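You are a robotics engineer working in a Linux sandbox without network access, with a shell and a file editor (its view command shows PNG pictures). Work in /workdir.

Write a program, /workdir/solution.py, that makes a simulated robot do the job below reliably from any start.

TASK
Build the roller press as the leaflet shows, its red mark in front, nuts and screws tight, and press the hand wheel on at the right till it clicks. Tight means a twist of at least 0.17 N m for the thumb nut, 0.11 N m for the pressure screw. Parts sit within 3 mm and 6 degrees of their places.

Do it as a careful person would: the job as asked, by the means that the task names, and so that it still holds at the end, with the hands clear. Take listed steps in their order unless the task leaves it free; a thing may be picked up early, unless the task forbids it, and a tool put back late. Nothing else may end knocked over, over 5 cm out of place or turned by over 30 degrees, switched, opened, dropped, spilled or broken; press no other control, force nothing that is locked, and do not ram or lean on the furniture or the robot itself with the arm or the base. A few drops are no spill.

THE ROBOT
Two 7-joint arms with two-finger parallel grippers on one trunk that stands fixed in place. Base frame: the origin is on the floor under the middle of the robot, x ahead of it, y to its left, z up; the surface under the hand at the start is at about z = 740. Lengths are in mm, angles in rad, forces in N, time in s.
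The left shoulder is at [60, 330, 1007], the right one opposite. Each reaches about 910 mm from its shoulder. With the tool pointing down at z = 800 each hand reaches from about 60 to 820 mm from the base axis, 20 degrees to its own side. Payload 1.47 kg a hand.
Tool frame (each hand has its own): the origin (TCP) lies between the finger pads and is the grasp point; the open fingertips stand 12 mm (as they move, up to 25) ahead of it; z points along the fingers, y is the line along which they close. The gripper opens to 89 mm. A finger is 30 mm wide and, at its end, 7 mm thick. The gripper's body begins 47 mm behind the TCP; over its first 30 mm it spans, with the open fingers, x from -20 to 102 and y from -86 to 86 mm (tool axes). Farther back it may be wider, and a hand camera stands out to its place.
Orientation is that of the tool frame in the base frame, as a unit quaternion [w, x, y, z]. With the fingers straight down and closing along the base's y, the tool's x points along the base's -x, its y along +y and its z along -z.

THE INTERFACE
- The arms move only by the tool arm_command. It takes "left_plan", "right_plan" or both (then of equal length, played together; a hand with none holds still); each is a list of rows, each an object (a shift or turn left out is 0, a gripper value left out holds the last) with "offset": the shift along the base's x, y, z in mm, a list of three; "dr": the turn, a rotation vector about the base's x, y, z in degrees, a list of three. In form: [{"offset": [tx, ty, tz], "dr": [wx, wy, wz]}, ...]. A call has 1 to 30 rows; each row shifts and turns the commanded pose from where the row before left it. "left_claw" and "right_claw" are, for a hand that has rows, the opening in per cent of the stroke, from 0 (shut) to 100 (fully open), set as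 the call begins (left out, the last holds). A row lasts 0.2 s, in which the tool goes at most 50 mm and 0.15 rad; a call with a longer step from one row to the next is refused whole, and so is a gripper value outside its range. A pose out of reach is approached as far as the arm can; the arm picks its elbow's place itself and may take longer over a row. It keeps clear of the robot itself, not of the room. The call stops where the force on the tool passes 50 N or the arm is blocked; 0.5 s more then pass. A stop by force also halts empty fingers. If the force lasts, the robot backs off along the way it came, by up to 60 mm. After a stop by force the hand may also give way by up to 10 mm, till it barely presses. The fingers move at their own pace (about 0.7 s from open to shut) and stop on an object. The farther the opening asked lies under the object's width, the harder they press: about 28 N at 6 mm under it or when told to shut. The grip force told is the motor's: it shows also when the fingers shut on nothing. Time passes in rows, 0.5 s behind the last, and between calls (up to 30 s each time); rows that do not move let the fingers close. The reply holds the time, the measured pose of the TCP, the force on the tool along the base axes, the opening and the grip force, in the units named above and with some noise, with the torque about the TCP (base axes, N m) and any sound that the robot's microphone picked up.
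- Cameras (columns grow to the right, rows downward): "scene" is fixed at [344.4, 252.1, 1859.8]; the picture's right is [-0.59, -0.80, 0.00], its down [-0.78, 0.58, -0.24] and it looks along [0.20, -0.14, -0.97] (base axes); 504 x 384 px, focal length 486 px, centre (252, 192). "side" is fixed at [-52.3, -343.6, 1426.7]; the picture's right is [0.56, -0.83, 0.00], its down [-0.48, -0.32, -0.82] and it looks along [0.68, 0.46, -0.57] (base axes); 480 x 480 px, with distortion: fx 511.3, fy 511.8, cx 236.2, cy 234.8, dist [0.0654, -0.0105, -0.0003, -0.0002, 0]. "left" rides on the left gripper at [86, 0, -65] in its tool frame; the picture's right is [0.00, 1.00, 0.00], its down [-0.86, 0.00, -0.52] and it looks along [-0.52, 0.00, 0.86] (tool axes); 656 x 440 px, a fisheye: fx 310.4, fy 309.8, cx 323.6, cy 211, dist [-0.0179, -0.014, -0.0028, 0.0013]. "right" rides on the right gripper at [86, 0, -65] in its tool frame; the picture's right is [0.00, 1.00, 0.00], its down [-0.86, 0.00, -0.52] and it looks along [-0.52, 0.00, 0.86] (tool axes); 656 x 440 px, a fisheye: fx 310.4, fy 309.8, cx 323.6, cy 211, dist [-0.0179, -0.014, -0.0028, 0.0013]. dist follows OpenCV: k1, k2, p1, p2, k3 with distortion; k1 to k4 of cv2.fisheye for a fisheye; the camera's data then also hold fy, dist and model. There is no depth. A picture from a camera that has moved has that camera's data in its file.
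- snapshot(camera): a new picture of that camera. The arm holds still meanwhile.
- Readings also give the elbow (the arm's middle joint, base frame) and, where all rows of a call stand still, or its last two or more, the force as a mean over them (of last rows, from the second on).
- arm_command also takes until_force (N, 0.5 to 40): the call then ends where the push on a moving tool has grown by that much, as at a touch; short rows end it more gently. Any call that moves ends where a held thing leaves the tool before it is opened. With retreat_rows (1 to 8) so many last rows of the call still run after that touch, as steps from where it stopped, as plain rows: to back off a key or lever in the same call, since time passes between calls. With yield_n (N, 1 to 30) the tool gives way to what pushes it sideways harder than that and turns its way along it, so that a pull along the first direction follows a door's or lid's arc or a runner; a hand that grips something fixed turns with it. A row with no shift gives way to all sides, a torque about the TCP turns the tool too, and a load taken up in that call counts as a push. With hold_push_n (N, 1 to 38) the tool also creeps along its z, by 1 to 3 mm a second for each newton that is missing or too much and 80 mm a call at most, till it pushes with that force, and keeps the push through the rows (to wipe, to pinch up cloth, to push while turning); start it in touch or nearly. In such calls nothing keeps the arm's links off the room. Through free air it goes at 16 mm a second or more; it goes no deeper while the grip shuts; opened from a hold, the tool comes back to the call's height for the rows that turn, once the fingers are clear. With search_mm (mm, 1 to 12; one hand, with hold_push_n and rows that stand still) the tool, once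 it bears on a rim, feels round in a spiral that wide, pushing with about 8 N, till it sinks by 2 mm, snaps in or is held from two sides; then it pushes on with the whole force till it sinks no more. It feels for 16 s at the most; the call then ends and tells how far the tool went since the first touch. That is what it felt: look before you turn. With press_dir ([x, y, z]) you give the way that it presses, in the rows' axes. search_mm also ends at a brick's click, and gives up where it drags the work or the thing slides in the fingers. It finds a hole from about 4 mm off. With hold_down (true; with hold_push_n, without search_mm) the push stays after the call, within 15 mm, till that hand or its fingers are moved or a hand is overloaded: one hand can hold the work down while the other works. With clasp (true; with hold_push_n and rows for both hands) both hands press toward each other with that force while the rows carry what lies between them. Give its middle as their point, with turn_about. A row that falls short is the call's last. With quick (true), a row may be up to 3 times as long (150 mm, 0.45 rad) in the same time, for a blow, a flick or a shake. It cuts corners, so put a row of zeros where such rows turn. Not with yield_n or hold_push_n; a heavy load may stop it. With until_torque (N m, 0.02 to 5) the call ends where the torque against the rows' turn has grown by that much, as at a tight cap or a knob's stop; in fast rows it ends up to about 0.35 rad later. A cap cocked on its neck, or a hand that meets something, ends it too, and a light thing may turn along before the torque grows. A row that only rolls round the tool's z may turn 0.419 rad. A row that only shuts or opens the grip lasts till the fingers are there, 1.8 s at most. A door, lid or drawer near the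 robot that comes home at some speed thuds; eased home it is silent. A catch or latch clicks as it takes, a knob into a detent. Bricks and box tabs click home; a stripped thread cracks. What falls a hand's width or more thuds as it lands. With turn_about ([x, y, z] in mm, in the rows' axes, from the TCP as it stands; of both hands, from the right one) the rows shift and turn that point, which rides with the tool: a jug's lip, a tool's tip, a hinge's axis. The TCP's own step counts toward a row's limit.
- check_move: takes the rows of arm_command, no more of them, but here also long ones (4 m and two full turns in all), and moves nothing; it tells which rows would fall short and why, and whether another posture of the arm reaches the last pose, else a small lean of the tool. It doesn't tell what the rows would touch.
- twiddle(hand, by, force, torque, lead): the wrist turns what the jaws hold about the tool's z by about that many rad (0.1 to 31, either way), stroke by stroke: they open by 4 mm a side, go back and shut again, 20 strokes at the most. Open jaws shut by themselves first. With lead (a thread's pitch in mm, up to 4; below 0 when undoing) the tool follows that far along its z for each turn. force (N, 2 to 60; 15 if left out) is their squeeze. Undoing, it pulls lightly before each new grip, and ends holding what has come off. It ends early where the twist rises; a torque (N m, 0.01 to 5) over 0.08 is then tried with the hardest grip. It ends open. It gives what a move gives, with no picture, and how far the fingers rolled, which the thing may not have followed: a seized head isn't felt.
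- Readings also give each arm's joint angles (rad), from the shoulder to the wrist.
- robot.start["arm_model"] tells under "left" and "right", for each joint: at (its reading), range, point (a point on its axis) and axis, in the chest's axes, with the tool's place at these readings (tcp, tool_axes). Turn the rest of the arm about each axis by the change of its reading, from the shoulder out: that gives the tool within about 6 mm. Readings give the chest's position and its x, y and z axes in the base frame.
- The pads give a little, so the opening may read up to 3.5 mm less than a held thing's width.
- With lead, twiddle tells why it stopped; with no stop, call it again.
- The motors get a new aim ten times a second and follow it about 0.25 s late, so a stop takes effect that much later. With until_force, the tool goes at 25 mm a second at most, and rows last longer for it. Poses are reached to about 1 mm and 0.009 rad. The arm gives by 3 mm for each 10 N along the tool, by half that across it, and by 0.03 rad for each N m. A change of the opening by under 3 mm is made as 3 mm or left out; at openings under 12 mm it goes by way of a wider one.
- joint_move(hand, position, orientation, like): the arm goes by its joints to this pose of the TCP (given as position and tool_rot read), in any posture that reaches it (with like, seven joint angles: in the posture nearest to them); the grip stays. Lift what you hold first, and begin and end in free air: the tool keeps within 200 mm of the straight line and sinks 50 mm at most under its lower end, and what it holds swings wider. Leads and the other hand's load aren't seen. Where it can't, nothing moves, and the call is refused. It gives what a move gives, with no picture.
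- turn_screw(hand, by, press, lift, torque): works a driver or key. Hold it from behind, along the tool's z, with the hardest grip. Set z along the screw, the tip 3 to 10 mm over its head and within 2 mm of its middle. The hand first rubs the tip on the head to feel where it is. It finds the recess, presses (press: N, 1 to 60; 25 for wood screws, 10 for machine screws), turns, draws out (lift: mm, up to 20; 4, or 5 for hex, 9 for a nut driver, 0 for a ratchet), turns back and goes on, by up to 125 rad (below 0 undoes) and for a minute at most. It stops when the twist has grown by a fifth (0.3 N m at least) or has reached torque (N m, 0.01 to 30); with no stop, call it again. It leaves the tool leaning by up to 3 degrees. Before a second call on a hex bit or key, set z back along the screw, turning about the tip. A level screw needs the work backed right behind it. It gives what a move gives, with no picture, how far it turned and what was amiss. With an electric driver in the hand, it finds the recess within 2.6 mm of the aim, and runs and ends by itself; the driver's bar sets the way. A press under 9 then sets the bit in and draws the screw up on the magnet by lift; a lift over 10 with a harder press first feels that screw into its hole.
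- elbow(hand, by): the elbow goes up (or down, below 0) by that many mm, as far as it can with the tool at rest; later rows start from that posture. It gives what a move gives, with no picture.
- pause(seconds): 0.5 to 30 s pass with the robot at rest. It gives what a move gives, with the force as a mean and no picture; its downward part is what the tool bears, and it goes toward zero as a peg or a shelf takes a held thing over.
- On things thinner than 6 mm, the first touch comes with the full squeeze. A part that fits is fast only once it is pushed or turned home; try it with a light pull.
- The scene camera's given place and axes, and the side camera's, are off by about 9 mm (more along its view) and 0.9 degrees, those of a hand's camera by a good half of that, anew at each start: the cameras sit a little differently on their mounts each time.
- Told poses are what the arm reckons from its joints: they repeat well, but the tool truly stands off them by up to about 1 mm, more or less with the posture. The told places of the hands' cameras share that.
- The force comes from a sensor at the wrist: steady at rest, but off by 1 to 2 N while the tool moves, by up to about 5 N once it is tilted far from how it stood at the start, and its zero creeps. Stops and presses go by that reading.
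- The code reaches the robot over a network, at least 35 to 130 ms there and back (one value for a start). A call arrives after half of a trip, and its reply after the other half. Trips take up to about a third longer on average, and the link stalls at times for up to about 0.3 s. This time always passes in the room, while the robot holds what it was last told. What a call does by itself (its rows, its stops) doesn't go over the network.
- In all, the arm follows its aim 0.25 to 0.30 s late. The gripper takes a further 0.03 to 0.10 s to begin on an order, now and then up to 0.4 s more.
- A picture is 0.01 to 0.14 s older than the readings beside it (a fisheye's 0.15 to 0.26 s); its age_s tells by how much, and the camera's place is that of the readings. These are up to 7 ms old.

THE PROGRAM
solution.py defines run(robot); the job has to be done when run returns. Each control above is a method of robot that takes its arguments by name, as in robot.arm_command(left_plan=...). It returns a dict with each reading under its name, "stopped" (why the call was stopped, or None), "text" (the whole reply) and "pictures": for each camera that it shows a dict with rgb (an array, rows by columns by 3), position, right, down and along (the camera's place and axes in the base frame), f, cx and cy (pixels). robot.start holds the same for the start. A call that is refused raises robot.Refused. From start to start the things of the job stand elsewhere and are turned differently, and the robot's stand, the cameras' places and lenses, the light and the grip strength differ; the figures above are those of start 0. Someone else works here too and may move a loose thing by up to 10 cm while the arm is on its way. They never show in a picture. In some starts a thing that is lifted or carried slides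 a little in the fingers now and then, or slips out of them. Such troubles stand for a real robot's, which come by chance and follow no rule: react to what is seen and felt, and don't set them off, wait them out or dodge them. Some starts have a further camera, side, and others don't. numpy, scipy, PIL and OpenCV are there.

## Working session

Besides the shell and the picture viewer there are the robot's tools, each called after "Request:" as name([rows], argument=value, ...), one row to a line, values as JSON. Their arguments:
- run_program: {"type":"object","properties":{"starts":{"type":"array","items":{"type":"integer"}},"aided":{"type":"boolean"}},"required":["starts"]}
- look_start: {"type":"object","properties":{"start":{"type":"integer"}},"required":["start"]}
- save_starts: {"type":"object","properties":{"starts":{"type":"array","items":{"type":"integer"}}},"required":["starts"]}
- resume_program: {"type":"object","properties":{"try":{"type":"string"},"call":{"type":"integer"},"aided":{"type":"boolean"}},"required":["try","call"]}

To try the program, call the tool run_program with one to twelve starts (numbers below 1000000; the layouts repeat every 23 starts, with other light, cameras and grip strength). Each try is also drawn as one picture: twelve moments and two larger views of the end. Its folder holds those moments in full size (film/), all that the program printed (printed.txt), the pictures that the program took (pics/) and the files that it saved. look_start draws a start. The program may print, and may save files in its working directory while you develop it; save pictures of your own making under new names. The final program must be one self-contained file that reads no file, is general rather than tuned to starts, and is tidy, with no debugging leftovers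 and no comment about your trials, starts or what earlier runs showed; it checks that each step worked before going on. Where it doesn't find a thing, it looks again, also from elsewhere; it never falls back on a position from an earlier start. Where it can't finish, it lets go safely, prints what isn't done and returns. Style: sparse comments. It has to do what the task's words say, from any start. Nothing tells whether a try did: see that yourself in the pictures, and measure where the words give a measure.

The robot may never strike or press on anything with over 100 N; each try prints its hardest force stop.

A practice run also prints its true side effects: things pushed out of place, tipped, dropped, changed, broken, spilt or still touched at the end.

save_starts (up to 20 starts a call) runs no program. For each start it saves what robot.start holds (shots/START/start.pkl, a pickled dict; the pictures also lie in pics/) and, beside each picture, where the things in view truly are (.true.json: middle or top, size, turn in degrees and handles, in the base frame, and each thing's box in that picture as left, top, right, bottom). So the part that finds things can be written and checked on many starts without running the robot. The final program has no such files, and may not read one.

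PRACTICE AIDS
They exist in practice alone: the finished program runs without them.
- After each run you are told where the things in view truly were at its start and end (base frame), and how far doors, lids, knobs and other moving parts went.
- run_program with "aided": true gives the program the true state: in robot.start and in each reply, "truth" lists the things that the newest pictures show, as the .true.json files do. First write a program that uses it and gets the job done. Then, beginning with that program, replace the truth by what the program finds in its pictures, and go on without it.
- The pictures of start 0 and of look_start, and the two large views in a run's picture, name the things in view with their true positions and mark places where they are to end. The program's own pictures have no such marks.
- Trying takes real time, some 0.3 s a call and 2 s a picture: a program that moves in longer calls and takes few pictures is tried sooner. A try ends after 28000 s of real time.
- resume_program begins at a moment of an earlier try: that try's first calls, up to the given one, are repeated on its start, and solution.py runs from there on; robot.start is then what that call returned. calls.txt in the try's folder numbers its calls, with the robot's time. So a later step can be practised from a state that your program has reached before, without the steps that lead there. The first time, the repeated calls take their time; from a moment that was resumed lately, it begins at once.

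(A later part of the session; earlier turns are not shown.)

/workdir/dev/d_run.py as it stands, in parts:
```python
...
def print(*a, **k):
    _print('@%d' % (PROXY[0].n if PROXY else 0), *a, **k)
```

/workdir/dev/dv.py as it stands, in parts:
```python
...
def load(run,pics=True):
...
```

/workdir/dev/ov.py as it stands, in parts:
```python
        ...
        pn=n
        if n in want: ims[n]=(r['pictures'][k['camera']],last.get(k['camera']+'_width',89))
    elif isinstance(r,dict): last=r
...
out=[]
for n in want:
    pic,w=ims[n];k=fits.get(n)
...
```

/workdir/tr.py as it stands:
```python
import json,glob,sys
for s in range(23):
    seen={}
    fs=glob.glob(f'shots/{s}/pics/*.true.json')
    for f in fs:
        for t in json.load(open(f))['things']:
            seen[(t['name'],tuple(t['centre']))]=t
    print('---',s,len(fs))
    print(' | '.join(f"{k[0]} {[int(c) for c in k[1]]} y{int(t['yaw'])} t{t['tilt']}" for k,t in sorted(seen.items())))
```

```bash
cd /workdir/dev && python tr.py 037_start10 320 700 | grep -E '^==|twidd' | cut -c1-210; python tr.py 037_start10 518 640 | cut -c1-130 | awk 'NR<200' | grep -v 'claw=100'
```

```text
== 15 fit a thumb nut @ 320
== 16 screw a thumb nut down @ 360
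368 l twidd by=31.0 lead=1 torque=0.2 force=30 | 652.2 199.6 894.3 w32.8 F -1 0 -0 M -0.04 -0.08 -0.01 fingers rolled: 19.024 strokes: 7
369 l twidd by=31.0 lead=1 torque=0.2 force=30 | 652.5 199.3 892.7 w32.8 F -0 1 -0 M -0.12 -0.05 0.00 fingers rolled: 18.675 strokes: 7
370 l twidd by=28.9 lead=1 torque=0.2 force=30 | 652.3 200.1 892.1 w32.8 F -0 1 -1 M -0.14 -0.05 0.00 fingers rolled: 6.336 strokes: 5 stopped: the twist at the wrist rose to the torque asked for
== 17 fit a thumb nut @ 372
== 18 screw a thumb nut down @ 393
400 l twidd by=31.0 lead=1 torque=0.2 force=30 | 594.3 200.5 892.4 w32.8 F -1 1 0 M -0.10 -0.13 0.00 fingers rolled: 18.85 strokes: 7
401 l twidd by=31.0 lead=1 torque=0.2 force=30 | 594.0 200.9 890.1 w32.8 F -0 0 -0 M -0.06 -0.06 0.00 fingers rolled: 15.708 strokes: 6
402 l twidd by=19.5 lead=1 torque=0.2 force=30 | 593.8 201.4 889.8 w32.8 F -0 0 -0 M -0.02 -0.07 0.00 fingers rolled: 3.927 strokes: 4 stopped: the twist at the wrist rose to the torque asked for
== 19 fit a thumb nut @ 404
== 20 screw a thumb nut down @ 429
435 l twidd by=31.0 lead=1 torque=0.2 force=30 | 651.0 73.5 893.8 w32.8 F -1 1 0 M -0.16 -0.10 0.00 fingers rolled: 18.675 strokes: 7
436 l twidd by=31.0 lead=1 torque=0.2 force=30 | 650.5 74.0 892.2 w32.8 F -0 0 0 M -0.06 -0.06 0.01 fingers rolled: 15.708 strokes: 6
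437 l twidd by=27.0 lead=1 torque=0.2 force=30 | 650.9 73.7 891.7 w33.7 F -1 1 0 M -0.12 -0.09 0.01 fingers rolled: 3.63 strokes: 4 stopped: the twist at the wrist rose to the torque asked for
== 21 fit a thumb nut @ 439
== 22 screw a thumb nut down @ 660
666 l twidd by=31.0 lead=1 torque=0.2 force=30 | 594.0 74.7 899.8 w0.0 F -1 -1 1 M 0.05 -0.07 0.01 fingers rolled: 15.708 strokes: 6 stopped: the grip shut on nothing
667 l twidd by=31.0 lead=1 torque=0.2 force=30 | 594.1 74.8 899.9 w0.0 F -1 -0 1 M 0.04 -0.08 0.01 fingers rolled: 0.0 strokes: 0 stopped: the jaws are shut, and hold nothing
668 l twidd by=31.0 lead=1 torque=0.2 force=30 | 594.1 74.8 899.9 w0.0 F -1 -0 1 M 0.05 -0.09 0.01 fingers rolled: 0.0 strokes: 0 stopped: the jaws are shut, and hold nothing
669 l twidd by=31.0 lead=1 torque=0.2 force=30 | 594.1 74.8 899.9 w0.0 F -1 -0 1 M 0.05 -0.10 0.02 fingers rolled: 0.0 strokes: 0 stopped: the jaws are shut, and hold nothing
670 l twidd by=31.0 lead=1 torque=0.2 force=30 | 594.1 74.7 899.9 w0.0 F -0 -0 1 M 0.05 -0.06 0.02 fingers rolled: 0.0 strokes: 0 stopped: the jaws are shut, and hold nothing
671 l twidd by=31.0 lead=1 torque=0.2 force=30 | 594.1 74.7 899.9 w0.0 F -1 -0 1 M 0.05 -0.09 0.02 fingers rolled: 0.0 strokes: 0 stopped: the jaws are shut, and hold nothing
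== 23 tighten a thumb nut @ 673
     find_press base 0.62/5292 0.53 0.25 0.36 -0.04 0.11 -0.02
     update hand wheel 0.63/656 -0.15 0.20 -0.01 0.00 -0.00 0.34
522 l 30 claw=40.1 | 587.4 15.6 814.8 w36.1 F -1 1 -0 M -0.12 -0.10 0.00
     follow_up thumb nut 0.57/119 0.34 -3.80 -0.00 -0.00 -0.00 -0.04
524 l 1  | 588.1 11.3 800.2 w36.1 F -1 1 0 M -0.14 -0.10 -0.01
525 l 6 until_f=8 | 585.8 18.3 775.5 w36.1 F -1 0 0 M -0.11 -0.10 -0.01
526 l 1 claw=15.3 | 585.9 18.1 775.8 w21.6 F -1 1 1 M -0.12 -0.12 -0.02
527 l 4  | 586.0 17.8 800.7 w21.6 F -1 1 -1 M -0.13 -0.12 -0.01
528 l 20  | 585.9 17.9 904.3 w11.7 F -1 1 -0 M -0.13 -0.11 -0.01 row 5 the held thing left the tool
529 l 4  | 585.6 17.7 903.8 w14.7 F -1 1 0 M -0.11 -0.11 -0.02
530 r 4  | 399.5 -481.4 1019.4 w28.8 F 0 -0 0
     find_press base 0.60/5659 0.22 0.04 0.35 0.02 -0.03 -0.02
     update hand wheel 0.70/716 0.40 -0.33 -0.01 0.00 -0.00 0.05
549 l 20  | 400.0 481.5 1019.9 w88.4 F -1 0 -0 M -0.06 -0.09 0.00
     find_press base 0.61/16531 -0.21 -0.10 -0.11 0.07 -0.06 0.01
     update hand wheel 0.74/1161 0.05 0.64 -0.01 0.01 -0.00 0.60
559 r 17  | 398.7 -480.3 1020.4 w88.9 F 0 -0 0
572 l 16  | 400.7 480.9 1019.6 w88.4 F -1 0 0 M -0.05 -0.19 0.01
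     find_press base 0.61/14039 -0.04 -0.12 0.11 -0.02 -0.01 0.05
     update hand wheel 0.71/1124 -0.05 -0.05 -0.02 0.00 -0.00 -0.09
582 r 14  | 398.4 -481.4 1020.8 w88.9 F 0 -0 0 M 0.07 0.05 0.00
583 l 23 claw=40.1 | 607.4 3.9 813.7 w35.6 F -1 0 1 M 0.00 -0.11 0.01
     follow_up thumb nut 0.58/117 0.20 -1.64 -0.05 -0.00 -0.00 0.08
585 l 1  | 607.2 1.2 800.0 w36.1 F -1 0 1 M -0.06 -0.14 0.01
586 l 6 until_f=8 | 607.4 1.4 771.7 w36.1 F -1 0 1 M -0.03 -0.11 0.01
587 l 1 claw=15.3 | 607.5 1.4 772.1 w22.0 F -1 0 1 M -0.03 -0.11 0.01
588 l 4  | 607.2 1.3 796.9 w22.0 F -1 0 -0 M -0.03 -0.11 0.00
589 l 22  | 582.7 75.3 911.5 w22.0 F -1 -0 0 M 0.01 -0.15 0.01
     find_held thumb nut 0.33/72 0.13 0.01 0.05 0.01 0.03 0.00
     find_press base 0.62/2002 0.11 -0.32 -0.08 -0.07 -0.08 -0.41
591 l 4  | 586.1 75.9 909.7 w22.0 F -2 -0 1 M 0.02 -0.25 0.00
     find_held thumb nut 0.47/72 0.07 0.03 0.01 0.04 0.05 0.01
     find_press base 0.60/1726 -0.07 0.44 0.37 0.03 0.06 0.41
593 l 1  | 587.0 75.6 900.9 w22.0 F -1 -0 1 M 0.01 -0.18 0.01
594 l 1  | 585.5 74.0 901.6 w22.0 F -1 -0 1 M 0.01 -0.21 0.00
595 l 1  | 585.8 75.3 901.6 w22.0 F -1 -0 1 M 0.03 -0.17 0.00
596 l 1  | 585.8 75.2 901.6 w22.0 F -1 -0 1 M 0.02 -0.16 0.00
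597 l 2  | 585.8 75.2 901.6 w22.0 F -1 -0 1 M 0.04 -0.16 0.00
598 l 6 until_f=4 | 586.0 75.2 895.7 w22.0 F -0 -1 1 M 0.03 -0.20 -0.01
599 l 5 until_f=5 | 585.8 74.9 892.8 w22.0 F -2 -0 1 M -0.02 -0.32 0.00 row 5 
600 l 3 until_f=5 | 585.8 74.9 892.7 w22.0 F -2 0 1 M -0.02 -0.30 0.00 row 3 
601 l 1 claw=32.7 | 585.8 74.9 892.7 w28.8 F -2 0 1 M 0.00 -0.27 0.00
602 l 4  | 590.9 74.7 920.0 w28.8 F -1 -0 1 M 0.01 -0.20 0.01
     find_press base 0.58/1985 -0.25 -0.06 -0.21 -0.01 0.04 -0.01
     inspect thumb nut 0.29/119 0.21 1.51 0.25 0.27 0.22 0.00
604 l 1  | 591.3 74.3 934.7 w28.8 F -1 -0 0 M 0.02 -0.17 0.00
     find_press base 0.60/5403 0.41 0.03 -0.38 -0.02 -0.02 -0.08
     inspect thumb nut 0.45/280 -0.64 -0.09 -2.87 -0.00 -0.09 0.00
611 l 4  | 572.7 43.9 973.6 w88.9 F -1 -0 1 M -0.01 -0.19 -0.02
612 r 4  | 398.4 -481.4 1020.8 w88.9 F 0 -0 0
     find_press base 0.59/5750 -0.15 0.10 0.28 0.01 0.03 -0.02
     update hand wheel 0.67/726 -0.29 -0.35 -0.01 0.00 -0.00 -0.52
620 l 30 claw=40.1 | 592.2 72.8 929.0 w35.6 F -1 0 0 M -0.03 -0.08 0.01
621 l 5 claw=40.1 | 593.6 77.0 930.0 w35.6 F -1 -0 0 M 0.00 -0.13 0.01
     follow_up thumb nut 0.54/118 -1.46 -0.74 -0.02 0.00 -0.00 0.01
623 l 1  | 592.4 74.6 915.3 w35.6 F -1 -0 0 M 0.00 -0.19 0.01
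624 l 6 until_f=8 | 591.3 74.7 889.4 w35.6 F -1 0 0 M -0.02 -0.13 0.01
625 l 1 claw=15.3 | 591.5 74.7 889.9 w22.0 F -1 0 1 M -0.03 -0.15 0.01
626 l 4  | 591.8 74.5 915.0 w22.0 F -1 -0 -0 M 0.01 -0.15 0.01
627 l 10  | 592.6 74.8 908.5 w22.0 F -1 -0 0 M 0.00 -0.19 0.01
     find_held thumb nut 0.38/72 0.27 0.01 0.07 0.01 -0.04 -0.00
     find_press base 0.63/1952 0.00 -0.14 0.23 -0.00 -0.09 0.02
629 l 2  | 591.6 75.6 910.2 w22.0 F -1 0 -0 M -0.05 -0.12 0.00
     find_held thumb nut 0.43/72 -0.02 0.02 0.01 0.03 0.09 -0.00
     find_press base 0.62/2034 -0.13 -0.12 0.14 -0.01 0.00 -0.03
631 l 1  | 591.0 75.1 900.5 w22.0 F -1 -0 0 M 0.02 -0.12 0.01
632 l 1  | 592.1 75.3 901.2 w22.0 F -1 -0 0 M 0.04 -0.14 0.01
633 l 1  | 592.2 75.3 901.5 w22.0 F -1 -0 0 M 0.00 -0.17 0.01
634 l 1  | 591.2 73.9 901.6 w22.0 F -1 0 -0 M 0.00 -0.19 0.01
635 l 2  | 591.3 74.0 901.6 w22.0 F -1 0 -0 M -0.03 -0.20 0.01
636 l 6 until_f=4 | 591.1 74.1 899.3 w22.0 F -2 0 0 M 0.01 -0.19 0.01 row 5 
637 l 4 until_f=4 | 591.0 74.1 899.1 w22.0 F -2 -0 -0 M 0.04 -0.16 0.01 row 4 
638 l 3  | 590.9 74.2 899.1 w22.0 F -2 0 2 M 0.03 -0.14 0.01
639 l 1  | 591.4 74.7 900.3 w22.0 F -1 0 1 M -0.02 -0.09 0.01
640 l 1  | 591.9 73.2 899.9 w22.0 F -1 0 1 M -0.04 -0.18 0.01
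```

```bash
cd /workdir/dev && python tr.py 037_start10 640 673 | cut -c1-130 | grep -v twidd; python tr.py 037_start10 439 521 | cut -c1-130 | grep -v 'claw=100' | awk 'NR<60'; CROP=230,420,150,400 python ov.py 037_start10 2 5 523 584 592 603 606 622 630 659 663 673
```

```text
640 l 1  | 591.9 73.2 899.9 w22.0 F -1 0 1 M -0.04 -0.18 0.01
641 l 1  | 591.7 73.3 899.9 w22.0 F -1 0 1 M -0.06 -0.18 0.01
642 l 1  | 590.7 73.3 899.8 w22.0 F -1 0 0 M -0.01 -0.18 0.01
643 l 1  | 591.5 72.3 900.8 w22.0 F -1 0 0 M -0.01 -0.13 0.01
644 l 5 until_f=4 | 591.5 72.5 900.0 w22.0 F -1 0 1 M -0.08 -0.15 0.00 row 5 
645 l 4 until_f=4 | 591.4 72.6 900.0 w22.0 F -1 0 1 M -0.07 -0.15 0.01 row 4 
646 l 3  | 591.4 72.6 900.0 w22.0 F -1 1 3 M -0.07 -0.15 0.01
647 l 1  | 591.2 72.6 900.5 w22.0 F -1 0 0 M -0.03 -0.20 0.01
648 l 1  | 590.8 75.2 900.8 w22.0 F -1 0 -0 M -0.03 -0.15 0.01
649 l 1  | 591.6 74.9 900.0 w22.0 F -1 -0 -0 M 0.07 -0.12 0.02
650 l 4 until_f=4 | 591.0 74.4 899.1 w22.0 F -1 -0 0 M 0.04 -0.09 0.02 row 4 
651 l 4 until_f=4 | 591.2 74.4 899.3 w22.0 F -1 -0 0 M 0.03 -0.12 0.02 row 3 
652 l 3  | 591.3 74.3 899.3 w22.0 F -4 0 3 M 0.08 -0.04 0.02
653 l 1  | 591.4 74.6 899.9 w22.0 F -1 -1 0 M 0.07 -0.09 0.02
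654 l 1  | 591.2 75.4 900.0 w22.0 F -1 -0 0 M 0.01 -0.16 0.02
655 l 4 until_f=4 | 590.5 74.7 898.8 w22.0 F -1 0 0 M -0.02 -0.16 0.01 row 4 
656 l 3 until_f=4 | 590.5 75.0 895.7 w22.0 F -1 -1 0 M 0.06 -0.18 0.02
657 l 4 until_f=5 | 590.6 74.6 890.2 w22.0 F -1 0 2 M 0.04 -0.10 0.01
658 l 1 claw=32.7 | 590.6 74.6 890.1 w28.8 F -1 -0 1 M 0.02 -0.15 0.02
659 l 4  | 588.7 74.8 917.6 w28.8 F -1 -0 0 M 0.03 -0.12 0.02
     find_press base 0.61/2121 -0.20 0.05 -0.15 -0.03 0.02 -0.00
     inspect thumb nut 0.32/119 -0.45 0.40 -0.36 0.11 -0.27 0.00
== 22 screw a thumb nut down @ 660
661 l 1  | 588.5 74.9 932.6 w28.8 F -1 -0 0 M 0.03 -0.12 0.01
662 l 26 claw=37.9 | 593.0 74.9 926.0 w34.1 F -1 0 1 M -0.01 -0.17 0.02
     find_press base 0.59/2386 0.51 -0.05 -0.23 0.15 -0.02 0.01
664 l 2  | 593.1 75.1 911.7 w34.1 F -1 0 0 M 0.00 -0.15 0.02
665 l 4 until_f=6 | 593.8 75.4 896.5 w34.1 F -1 -0 0 M 0.06 -0.13 0.02
672 l 5  | 593.9 75.0 930.0 w0.0 F -1 -0 0 M 0.03 -0.09 0.02
     find_press base 0.61/2421 -0.27 0.23 -0.04 0.00 -0.00 0.02
     inspect thumb nut 0.50/98 -0.34 -0.73 -0.07 0.20 -0.01 -0.00
== 23 tighten a thumb nut @ 673
     find_press base 0.58/1977 0.08 0.37 -0.34 0.05 -0.01 -0.01
     inspect thumb nut 0.68/118 -0.57 -0.10 0.40 0.30 0.26 0.00
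== 21 fit a thumb nut @ 439
440 l 16  | 400.0 479.6 1019.6 w33.7 F -1 1 -0 M -0.14 -0.07 0.01
441 r 29 claw=40.1 | 585.3 10.5 809.9 w35.6 F 0 0 0 M -0.06 -0.01 0.03
     follow_up thumb nut 0.93/85 1.17 -1.31 -0.03 0.00 -0.00 -0.75
443 r 1  | 587.5 9.4 795.3 w35.6 F 0 0 0 M -0.06 -0.02 0.02
444 r 5 until_f=8 | 585.8 26.6 777.2 w35.6 F 0 0 0
445 r 1 claw=15.3 | 585.8 26.5 777.3 w22.0 F 0 0 0
446 r 4  | 585.8 26.1 802.4 w22.0 F 0 0 -0 M -0.06 0.00 0.04
447 r 30  | 581.4 74.3 937.3 w22.0 F -0 -0 0
448 r 7  | 580.5 80.3 911.8 w22.0 F 0 -0 0
     find_held thumb nut 0.76/54 -0.19 0.12 -0.04 0.11 0.08 0.11
     find_press base 0.61/1216 -0.55 -0.65 0.12 -0.11 -0.01 -0.04
450 r 2  | 580.6 80.2 911.8 w22.0 F 0 -0 0
     find_held thumb nut 0.82/54 -0.07 0.09 0.00 0.08 0.01 0.08
     find_press base 0.62/1216 0.08 0.00 0.04 0.00 -0.00 0.01
452 r 1  | 580.9 80.3 902.6 w22.0 F 0 0 1
453 r 1  | 580.9 79.9 903.1 w22.0 F 0 -0 -0
454 r 1  | 582.0 81.3 903.5 w22.0 F 0 -0 0
455 r 1  | 581.2 80.3 903.5 w22.0 F 0 -0 -0
456 r 2  | 581.2 80.2 903.5 w22.0 F 0 -0 -0
457 r 6 until_f=4 | 581.3 81.1 899.5 w22.0 F 0 1 2 M 0.08 -0.01 0.08
458 r 4 until_f=5 | 581.3 81.2 899.5 w22.0 F 0 1 1 M 0.08 -0.05 0.06 row 4 
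459 r 2  | 581.3 79.8 906.1 w22.0 F 0 -0 0
     find_held thumb nut 0.76/54 0.15 0.07 0.06 0.06 -0.08 0.06
     find_press base 0.61/1208 0.24 0.09 0.09 0.01 0.01 0.02
461 r 1  | 581.6 81.2 903.1 w22.0 F 0 -0 0
462 r 2  | 581.6 81.2 903.3 w22.0 F 0 -0 -0
463 r 6 until_f=4 | 581.4 81.0 899.7 w22.0 F -0 -1 2
464 r 4 until_f=5 | 581.4 81.1 899.7 w22.0 F 0 -1 1 row 4 
465 r 2  | 581.2 80.9 905.8 w22.0 F 0 -0 -1
     find_held thumb nut 0.85/54 0.08 0.06 0.05 0.05 -0.07 0.05
     find_press base 0.60/1212 -0.30 -0.15 -0.48 -0.01 -0.00 0.01
467 r 1  | 581.8 81.3 903.0 w22.0 F 0 -0 0
468 r 1  | 581.7 81.0 902.8 w22.0 F 0 -0 0 M 0.06 0.01 0.05
469 r 1  | 580.7 80.6 902.9 w22.0 F 0 -0 0
470 r 1  | 581.7 81.0 902.8 w22.0 F 0 -0 0
471 r 2  | 581.6 81.1 902.7 w22.0 F 0 -0 0
472 r 6 until_f=4 | 581.5 81.0 899.6 w22.0 F 0 -0 1 row 6 
473 r 3 until_f=4 | 581.5 81.0 899.6 w22.0 F -1 -2 4
474 r 3  | 581.5 81.0 899.6 w22.0 F -2 -2 7
475 r 1  | 581.5 81.0 899.6 w22.0 F -1 -1 4
476 r 1  | 581.4 80.9 899.6 w22.0 F 2 1 2 M 0.07 -0.05 0.08
477 r 3 until_f=4 | 581.4 80.9 899.6 w22.0 F 1 -0 1 M 0.04 0.01 0.06 row 3 
478 r 3  | 581.5 80.9 899.6 w22.0 F 2 1 2 M 0.06 -0.09 0.09
479 r 3 until_f=4 | 581.5 80.9 899.6 w22.0 F 1 0 6 M 0.02 -0.02 0.08
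480 r 3  | 581.5 80.9 899.6 w22.0 F 0 0 7 M 0.01 -0.03 0.07
481 r 1  | 581.5 80.9 899.6 w22.0 F 2 1 4 M 0.06 -0.06 0.07
482 r 1  | 581.5 80.9 899.6 w22.0 F 2 1 4 M 0.02 -0.05 0.09
483 r 1  | 581.5 80.8 899.6 w22.0 F 1 2 6
484 r 1  | 581.5 80.8 899.6 w22.0 F 1 2 6
485 r 1  | 581.4 80.8 899.6 w22.0 F 2 3 5 M -0.02 -0.04 0.06
486 r 3 until_f=4 | 581.4 80.8 899.6 w22.0 F 0 2 8 M -0.01 -0.02 0.07
487 r 3  | 581.4 80.8 899.6 w22.0 F -0 2 10 M -0.03 -0.02 0.06
488 r 1  | 581.4 80.7 899.6 w22.0 F 1 3 7 M 0.02 -0.07 0.08
489 r 1  | 581.4 80.8 899.6 w22.0 F 1 1 7 M 0.03 -0.04 0.08
490 r 3 until_f=4 | 581.4 80.8 899.5 w22.0 F -1 0 10 M -0.02 -0.02 0.07
491 r 3  | 581.4 80.8 899.5 w22.0 F -2 -0 13Traceback (most recent call last):
  File "/workdir/dev/ov.py", line 16, in <module>
    pic,w=ims[n];k=fits.get(n)
          ~~~^^^
KeyError: 659
```

View /workdir/a.png

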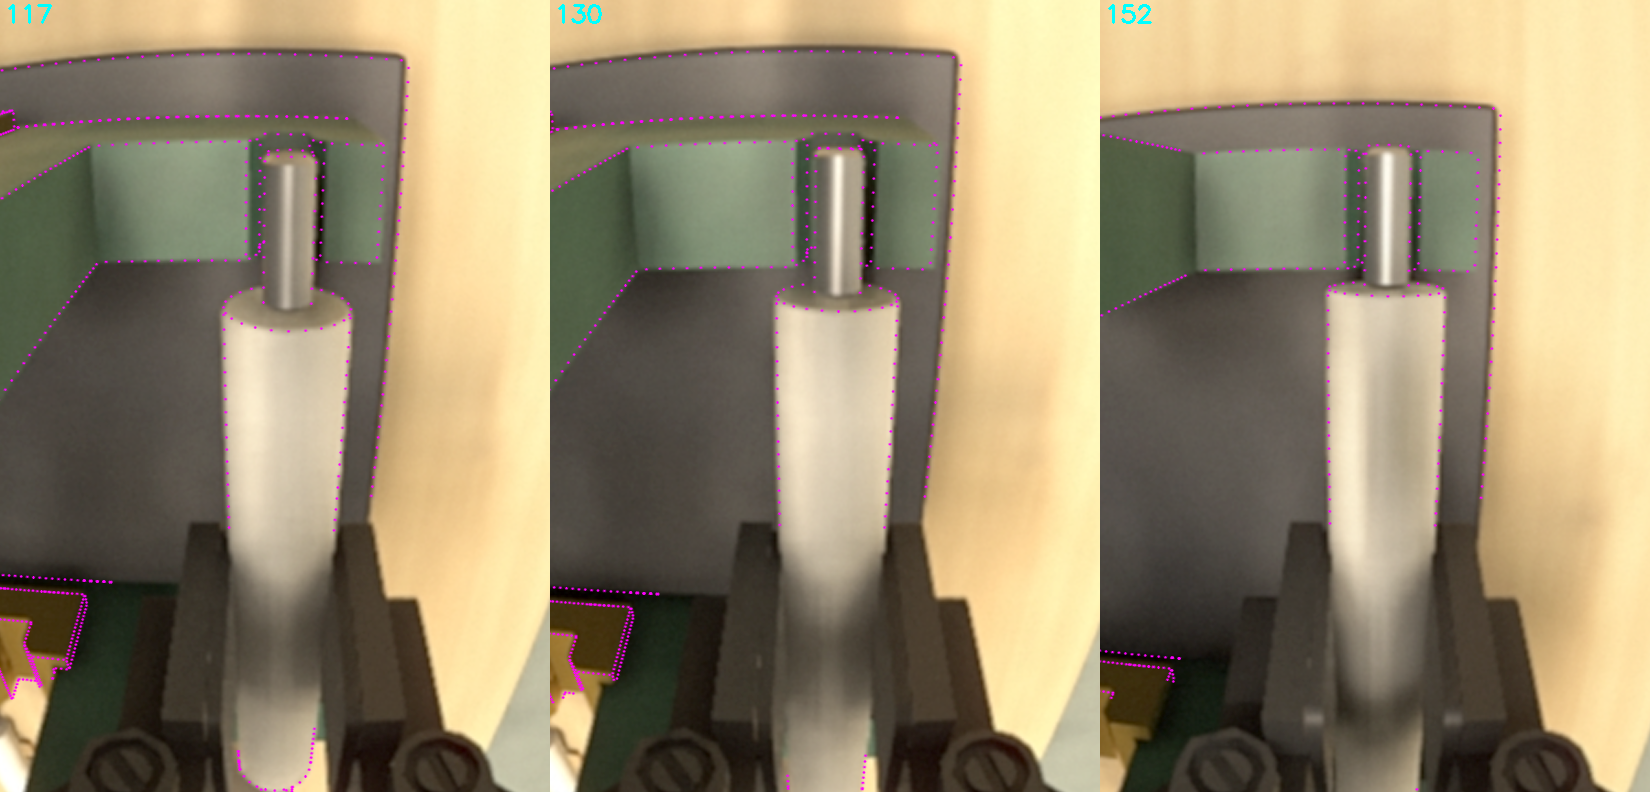

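```bash
cd /workdir/dev && sed -i 's/^for n in want:/for n in sorted(ims):/; s/if n in want: ims/if n in want or n-1 in want and n-1 not in ims: ims/' ov.py; CROP=240,410,170,370 python ov.py 037_start10 2 5 442 451 523 584 592 603 622 660 663 673
```

```text
(no output)
```

View /workdir/a.png

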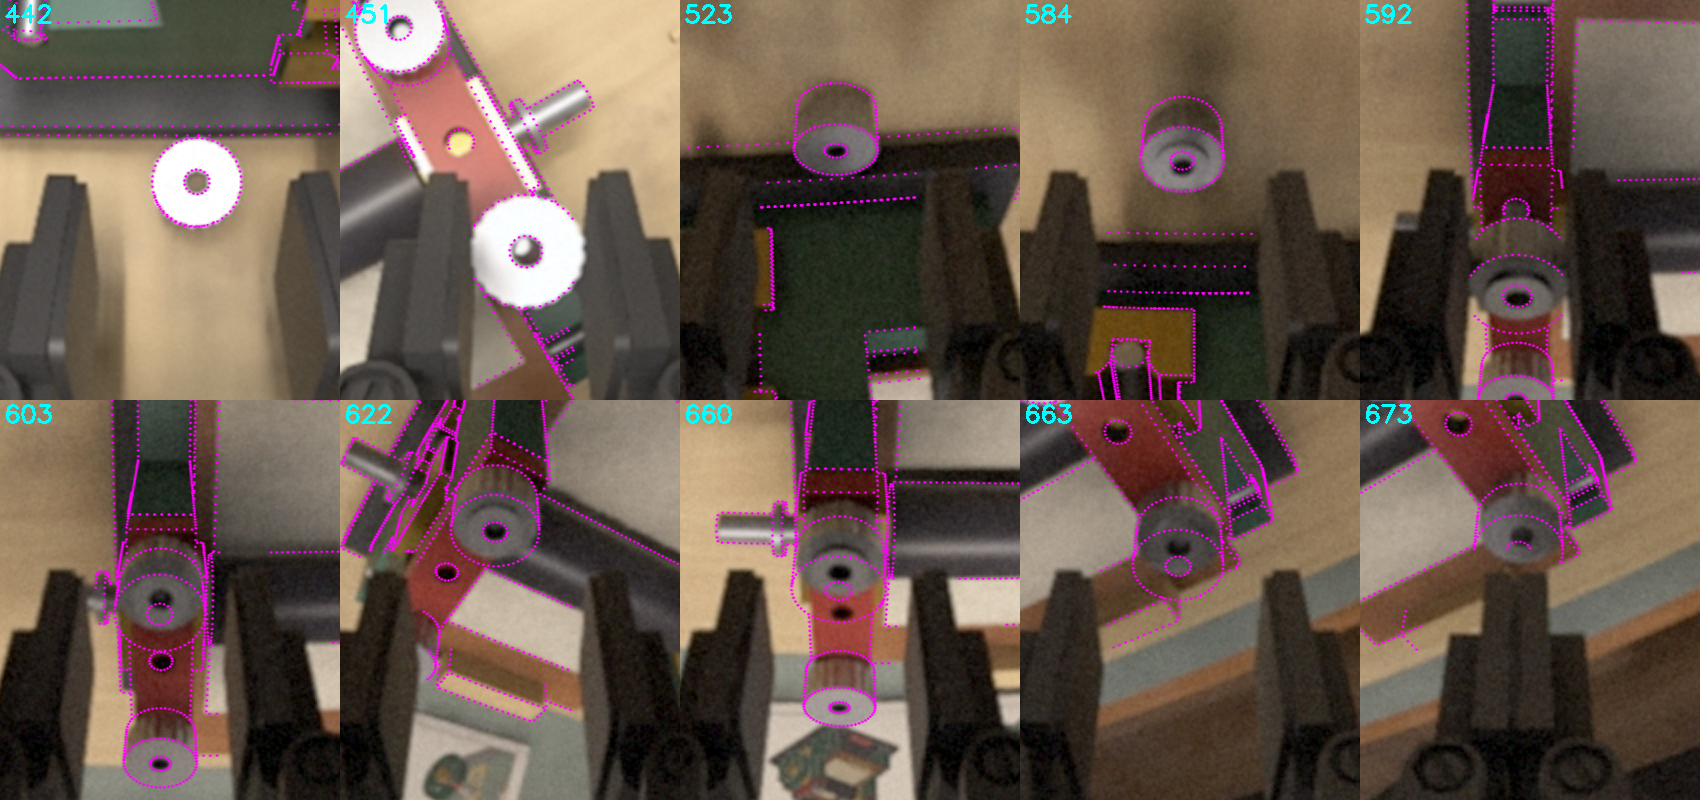

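```bash
cd /workdir/dev && python tr.py 037_start3 345 620 | cut -c1-125 | grep -vE 'claw=100|update (hand|pres)|find_press|^[0-9]+ [lr] [12] +\|' | awk 'NR<75'; python - <<'E'
from dv import *
L=load('037_start3',False);n=0;last=None
for nm,k,r in L:
    if nm=='mark': n=k['n']
    elif nm not in('fit','start'): n+=1
    if isinstance(r,dict) and r.get('truth'):
        t=[(x['centre'],x['yaw'],x['tilt']) for x in r['truth'] if x['name']=='thumb nut' and x['centre'][2]<800 and x['tilt']>20]
        if t and t!=last: print(n,t);last=t
E
```

```text
     inspect bridge 0.91/165 -0.20 0.42 0.50 -0.04 -0.30 0.02
== 15 fit a thumb nut @ 345
346 r 30  | 398.2 -479.1 1018.8 w24.4 F 0 -0 1 M -0.01 0.06 -0.02
348 l 30 claw=40.1 | 491.8 -45.7 842.9 w36.8 F -0 0 0
349 l 3 claw=40.1 | 492.4 -45.7 812.8 w36.8 F 0 -0 1
     follow_up thumb nut 0.68/119 -0.11 1.15 -0.01 -0.00 0.00 -0.00
352 l 5 until_f=8 | 491.3 -44.2 773.1 w36.8 F 0 -0 0
353 l 1 claw=15.3 | 491.9 -44.7 772.9 w22.0 F 0 -0 0
354 l 4  | 491.5 -44.3 797.2 w22.0 F 0 -0 0
355 l 30  | 491.9 -44.1 917.9 w12.8 F 0 0 1 M -0.01 0.07 0.00 heard: thud row 6 the held thing left the tool
356 l 4  | 491.8 -44.1 917.5 w12.8 F 0 0 0
357 r 4  | 398.2 -479.1 1018.8 w24.4 F 0 -0 -0 M 0.05 0.08 -0.01
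364 l 30 claw=40.1 | 491.2 -205.5 812.3 w36.0 F -0 -0 0
365 l 1 claw=40.1 | 491.3 -205.3 812.5 w36.0 F -0 0 0
     follow_up thumb nut 0.77/119 -0.10 1.71 -0.01 0.00 0.00 -0.00
368 l 5 until_f=8 | 490.3 -203.5 772.8 w36.0 F 0 0 0
369 l 1 claw=15.3 | 490.4 -203.6 773.0 w21.5 F 0 0 0 M -0.01 0.07 0.01
370 l 4  | 490.5 -203.1 797.6 w21.5 F 0 -0 -0
371 l 22  | 634.5 143.7 910.4 w21.5 F 0 -0 0 M 0.01 0.08 0.01
     find_held thumb nut 0.61/72 -0.25 0.04 -0.08 0.08 0.10 -0.00
     find_held thumb nut 0.65/72 -0.04 0.03 -0.02 0.06 0.02 -0.00
377 l 6 until_f=4 | 634.7 143.0 895.9 w21.5 F 0 -0 -0 M 0.10 0.02 0.01
378 l 4 until_f=5 | 634.8 143.2 894.6 w21.5 F 0 -0 1 M 0.10 0.05 0.01 row 4 
379 l 4 until_f=5 | 634.8 143.2 894.6 w21.5 F 0 -0 0 M 0.11 0.05 0.01 row 3 
380 l 1 claw=32.1 | 635.3 142.7 894.7 w28.7 F 0 -0 0
381 l 4  | 634.9 142.8 923.1 w28.7 F 0 -0 0
     inspect thumb nut 0.76/118 -0.03 0.33 0.18 -0.39 0.09 -0.00
== 16 screw a thumb nut down @ 382
384 l 22 claw=37.9 | 634.7 143.1 925.7 w33.9 F 0 -0 0 M 0.04 0.06 0.02
390 l 5 until_f=6 | 634.2 143.3 895.4 w33.9 F 0 -0 0
391 l twidd by=31.0 lead=1 torque=0.2 force=30 | 633.7 142.8 892.2 w32.8 F 1 -0 0 M 0.05 0.10 0.02 fingers rolled: 18.326 str
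392 l twidd by=30.8 lead=1 torque=0.2 force=30 | 634.1 142.6 890.8 w32.8 F 0 -0 0 fingers rolled: 15.882 strokes: 6
393 l twidd by=22.0 lead=1 torque=0.2 force=30 | 633.6 142.4 890.3 w32.8 F 0 -0 0 M 0.02 0.07 0.03 fingers rolled: 5.777 stro
394 l 5  | 633.5 141.9 921.0 w32.8 F 0 -0 0
     inspect thumb nut 0.77/118 0.16 0.31 0.21 -0.29 0.10 -0.00
== 17 fit a thumb nut @ 395
396 l 17 claw=40.1 | 490.3 -151.6 813.4 w36.0 F 0 0 1 M 0.00 0.06 0.03
     follow_up thumb nut 0.70/119 0.91 1.46 0.01 -0.00 0.00 -0.00
399 l 6 until_f=8 | 490.7 -150.1 773.1 w36.0 F 0 -0 0
400 l 1 claw=15.3 | 490.7 -150.3 773.3 w21.5 F 0 -1 0 M 0.06 0.02 0.02
401 l 4  | 491.3 -150.7 797.8 w21.5 F 0 -0 0
402 l 30  | 572.4 131.2 917.9 w21.5 F 0 -0 -0 M 0.07 0.06 0.03
403 l 4  | 576.5 142.3 911.4 w21.5 F -0 -0 0
     find_held thumb nut 0.62/72 -0.33 0.04 -0.10 0.05 0.17 -0.00
     find_held thumb nut 0.64/72 -0.07 0.04 -0.03 0.04 0.04 -0.00
412 l 6 until_f=4 | 577.0 142.1 898.4 w21.5 F -0 0 2 M 0.02 0.07 0.03
413 l 4 until_f=5 | 576.3 142.2 897.8 w21.5 F 0 -0 0 M 0.05 0.08 0.02 row 4 
     find_held thumb nut 0.65/72 -0.03 0.03 -0.01 0.03 0.02 -0.00
421 l 6 until_f=4 | 576.4 142.3 898.2 w21.5 F -0 0 2 M 0.05 0.08 0.03
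422 l 4 until_f=5 | 576.0 142.5 897.8 w21.5 F 0 -0 0 M 0.07 0.12 0.03 row 4 
423 l 1 claw=32.1 | 576.2 142.4 898.0 w28.7 F 1 -0 0 M 0.06 0.09 0.02
424 l 4  | 576.6 142.0 925.9 w28.7 F 0 -0 0 heard: thud
     inspect thumb nut 0.15/118 0.18 -1.91 -0.10 -0.20 0.21 0.00
     inspect thumb nut 0.14/283 0.15 0.64 -0.20 -0.56 -0.11 -0.00
433 l 4  | 563.2 104.6 974.4 w88.4 F 0 0 0 M -0.02 0.06 0.04
434 r 4  | 398.2 -479.1 1018.8 w24.4 F 1 -0 0 M 0.04 0.11 0.00
442 l 22 claw=40.1 | 490.4 -98.2 813.9 w35.1 F 0 -0 -0
     follow_up thumb nut 0.70/118 -1.23 1.72 -0.00 -0.00 -0.00 0.00
445 l 6 until_f=8 | 490.2 -98.6 791.8 w35.1 F 0 -1 1 M 0.06 0.03 0.03 row 5 
446 l 4 until_f=8 | 489.4 -97.3 773.3 w35.1 F 0 -0 0 M 0.06 0.03 0.04
447 l 1 claw=15.3 | 489.3 -97.2 773.3 w21.5 F 0 -0 0
448 l 4  | 489.7 -96.8 798.7 w21.5 F 0 -0 -0 M 0.06 0.05 0.02
449 l 18  | 576.0 142.7 911.2 w21.5 F 0 -0 0
     find_held thumb nut 0.67/72 0.03 0.02 0.01 0.03 0.03 -0.00
     find_held thumb nut 0.66/72 0.02 0.01 0.01 0.02 0.06 0.00
458 l 6 until_f=4 | 575.5 142.5 897.3 w21.5 F 0 -0 0
459 l 5 until_f=5 | 575.1 142.5 895.5 w21.5 F 0 -1 1 M 0.07 0.11 0.02 row 5 
460 l 3 until_f=5 | 575.1 142.5 895.5 w21.5 F 0 -1 1 M 0.08 0.11 0.01 row 3 
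461 l 1 claw=32.1 | 575.1 142.5 895.4 w28.7 F 0 -0 1 M 0.04 0.08 0.02
462 l 4  | 575.3 142.7 923.3 w28.7 F 0 -0 0 M 0.08 0.03 0.03
     inspect thumb nut 0.77/118 -0.37 0.42 -0.20 0.44 -0.38 -0.00
== 18 screw a thumb nut down @ 463
465 l 14 claw=37.9 | 576.7 141.6 925.2 w33.9 F 0 -0 0 M 0.08 0.04 0.03
471 l 5 until_f=6 | 575.9 143.2 895.1 w33.9 F 0 -0 0
355 [([489.0, -62.0, 757.0], -3.0, 90)]
445 [([489.0, -62.0, 757.0], 177.0, 90)]
446 [([488.0, -60.0, 757.0], -5.0, 90)]
447 [([488.0, -60.0, 757.0], 176.0, 90)]
```

```bash
cd /workdir/dev; ls -la; wc -l p*.py; ls ../runs | tail -15; df -h /workdir | tail -1
```

```text
total 7404
drwxr-xr-x 3 agent agent    4096 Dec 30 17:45 .
drwxr-xr-x 7 agent agent    4096 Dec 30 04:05 ..
-rw-r--r-- 1 agent agent     513 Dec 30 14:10 build.py
-rw-r--r-- 1 agent agent     976 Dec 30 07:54 c1.py
-rw-r--r-- 1 agent agent     464 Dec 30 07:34 d_fine.py
-rw-r--r-- 1 agent agent    1127 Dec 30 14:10 d_proxy.py
-rw-r--r-- 1 agent agent    2375 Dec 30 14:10 d_run.py
-rw-r--r-- 1 agent agent    1012 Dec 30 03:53 d_survey.py
-rw-r--r-- 1 agent agent    1154 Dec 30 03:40 dims.json
-rw-r--r-- 1 agent agent    2653 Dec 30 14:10 dv.py
-rw-r--r-- 1 agent agent     191 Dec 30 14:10 ed.py
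-rw-r--r-- 1 agent agent     765 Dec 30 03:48 g1.py
-rw-r--r-- 1 agent agent    2007 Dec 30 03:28 geo.py
-rw-r--r-- 1 agent agent     584 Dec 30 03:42 k1.py
-rw-r--r-- 1 agent agent    3877 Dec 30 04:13 lay0.pkl
-rw-r--r-- 1 agent agent    3877 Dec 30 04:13 lay12.pkl
-rw-r--r-- 1 agent agent    3877 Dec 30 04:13 lay13.pkl
-rw-r--r-- 1 agent agent    3877 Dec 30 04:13 lay19.pkl
-rw-r--r-- 1 agent agent    3877 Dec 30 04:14 lay5.pkl
-rw-r--r-- 1 agent agent    3877 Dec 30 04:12 lay6.pkl
-rw-r--r-- 1 agent agent    3877 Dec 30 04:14 lay8.pkl
-rw-r--r-- 1 agent agent    3877 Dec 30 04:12 lay9.pkl
-rw-r--r-- 1 agent agent     981 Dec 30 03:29 leaf.py
-rw-r--r-- 1 agent agent    1664 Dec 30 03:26 lib0.py
-rw-r--r-- 1 agent agent    1398 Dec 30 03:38 m1.py
-rw-r--r-- 1 agent agent    2320 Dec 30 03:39 m2.py
-rw-r--r-- 1 agent agent    4389 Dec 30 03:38 meas.py
-rw-r--r-- 1 agent agent     972 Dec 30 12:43 o1.txt
-rw-r--r-- 1 agent agent     809 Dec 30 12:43 o2.txt
drwxr-xr-x 3 agent agent    4096 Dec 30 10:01 old
-rw-r--r-- 1 agent agent    1295 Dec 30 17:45 ov.py
-rw-r--r-- 1 agent agent    7023 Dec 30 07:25 p1_geometry.py
-rw-r--r-- 1 agent agent    6602 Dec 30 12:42 p2_parts.py
-rw-r--r-- 1 agent agent   13764 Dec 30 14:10 p3_vision.py
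-rw-r--r-- 1 agent agent    2632 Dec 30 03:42 p4_kin.py
-rw-r--r-- 1 agent agent    8078 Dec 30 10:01 p5_arm.py
-rw-r--r-- 1 agent agent    9861 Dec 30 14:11 p6_find.py
-rw-r--r-- 1 agent agent   12864 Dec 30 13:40 p7_plan.py
-rw-r--r-- 1 agent agent    8091 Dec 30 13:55 p8_bench.py
-rw-r--r-- 1 agent agent   21641 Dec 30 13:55 p9_job.py
-rw-r--r-- 1 agent agent     583 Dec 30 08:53 pl.py
-rw-r--r-- 1 agent agent   64996 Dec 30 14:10 prof
-rw-r--r-- 1 agent agent    1310 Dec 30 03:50 r1.py
-rw-r--r-- 1 agent agent     260 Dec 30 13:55 s1.py
-rw-r--r-- 1 agent agent    1259 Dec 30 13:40 s2.py
-rw-r--r-- 1 agent agent    2922 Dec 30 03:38 shapes.py
-rw-r--r-- 1 agent agent 7136077 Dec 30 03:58 stats.pkl
-rw-r--r-- 1 agent agent    4204 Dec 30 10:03 sv0.pkl
-rw-r--r-- 1 agent agent    4204 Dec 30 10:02 sv12.pkl
-rw-r--r-- 1 agent agent    4204 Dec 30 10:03 sv13.pkl
-rw-r--r-- 1 agent agent    4204 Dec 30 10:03 sv19.pkl
-rw-r--r-- 1 agent agent    4204 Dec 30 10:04 sv5.pkl
-rw-r--r-- 1 agent agent    4204 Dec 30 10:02 sv6.pkl
-rw-r--r-- 1 agent agent    4204 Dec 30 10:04 sv8.pkl
-rw-r--r-- 1 agent agent    4204 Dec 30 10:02 sv9.pkl
-rw-r--r-- 1 agent agent     518 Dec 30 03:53 t1.py
-rw-r--r-- 1 agent agent    1125 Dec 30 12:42 t10.py
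-rw-r--r-- 1 agent agent     667 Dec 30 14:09 t11.py
-rw-r--r-- 1 agent agent     846 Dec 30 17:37 t12.py
-rw-r--r-- 1 agent agent    1153 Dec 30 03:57 t2.py
-rw-r--r-- 1 agent agent    1338 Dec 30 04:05 t3.py
-rw-r--r-- 1 agent agent     268 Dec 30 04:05 t4.py
-rw-r--r-- 1 agent agent     736 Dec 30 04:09 t5.py
-rw-r--r-- 1 agent agent    1382 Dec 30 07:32 t6.py
-rw-r--r-- 1 agent agent    1199 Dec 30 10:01 t7.py
-rw-r--r-- 1 agent agent     673 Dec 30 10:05 t8.py
-rw-r--r-- 1 agent agent    1214 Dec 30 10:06 t9.py
-rw-r--r-- 1 agent agent    2326 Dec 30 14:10 tr.py
  193 p1_geometry.py
  118 p2_parts.py
  266 p3_vision.py
   55 p4_kin.py
  166 p5_arm.py
  200 p6_find.py
  238 p7_plan.py
  165 p8_bench.py
  420 p9_job.py
   11 pl.py
 1832 total
033_start9
034_start9
035_start12
035_start5
035_start9
037_start1
037_start10
037_start11
037_start13
037_start14
037_start16
037_start2
037_start3
037_start4
037_start7
/dev/vda        252G  4.5G   77G   6% /
```

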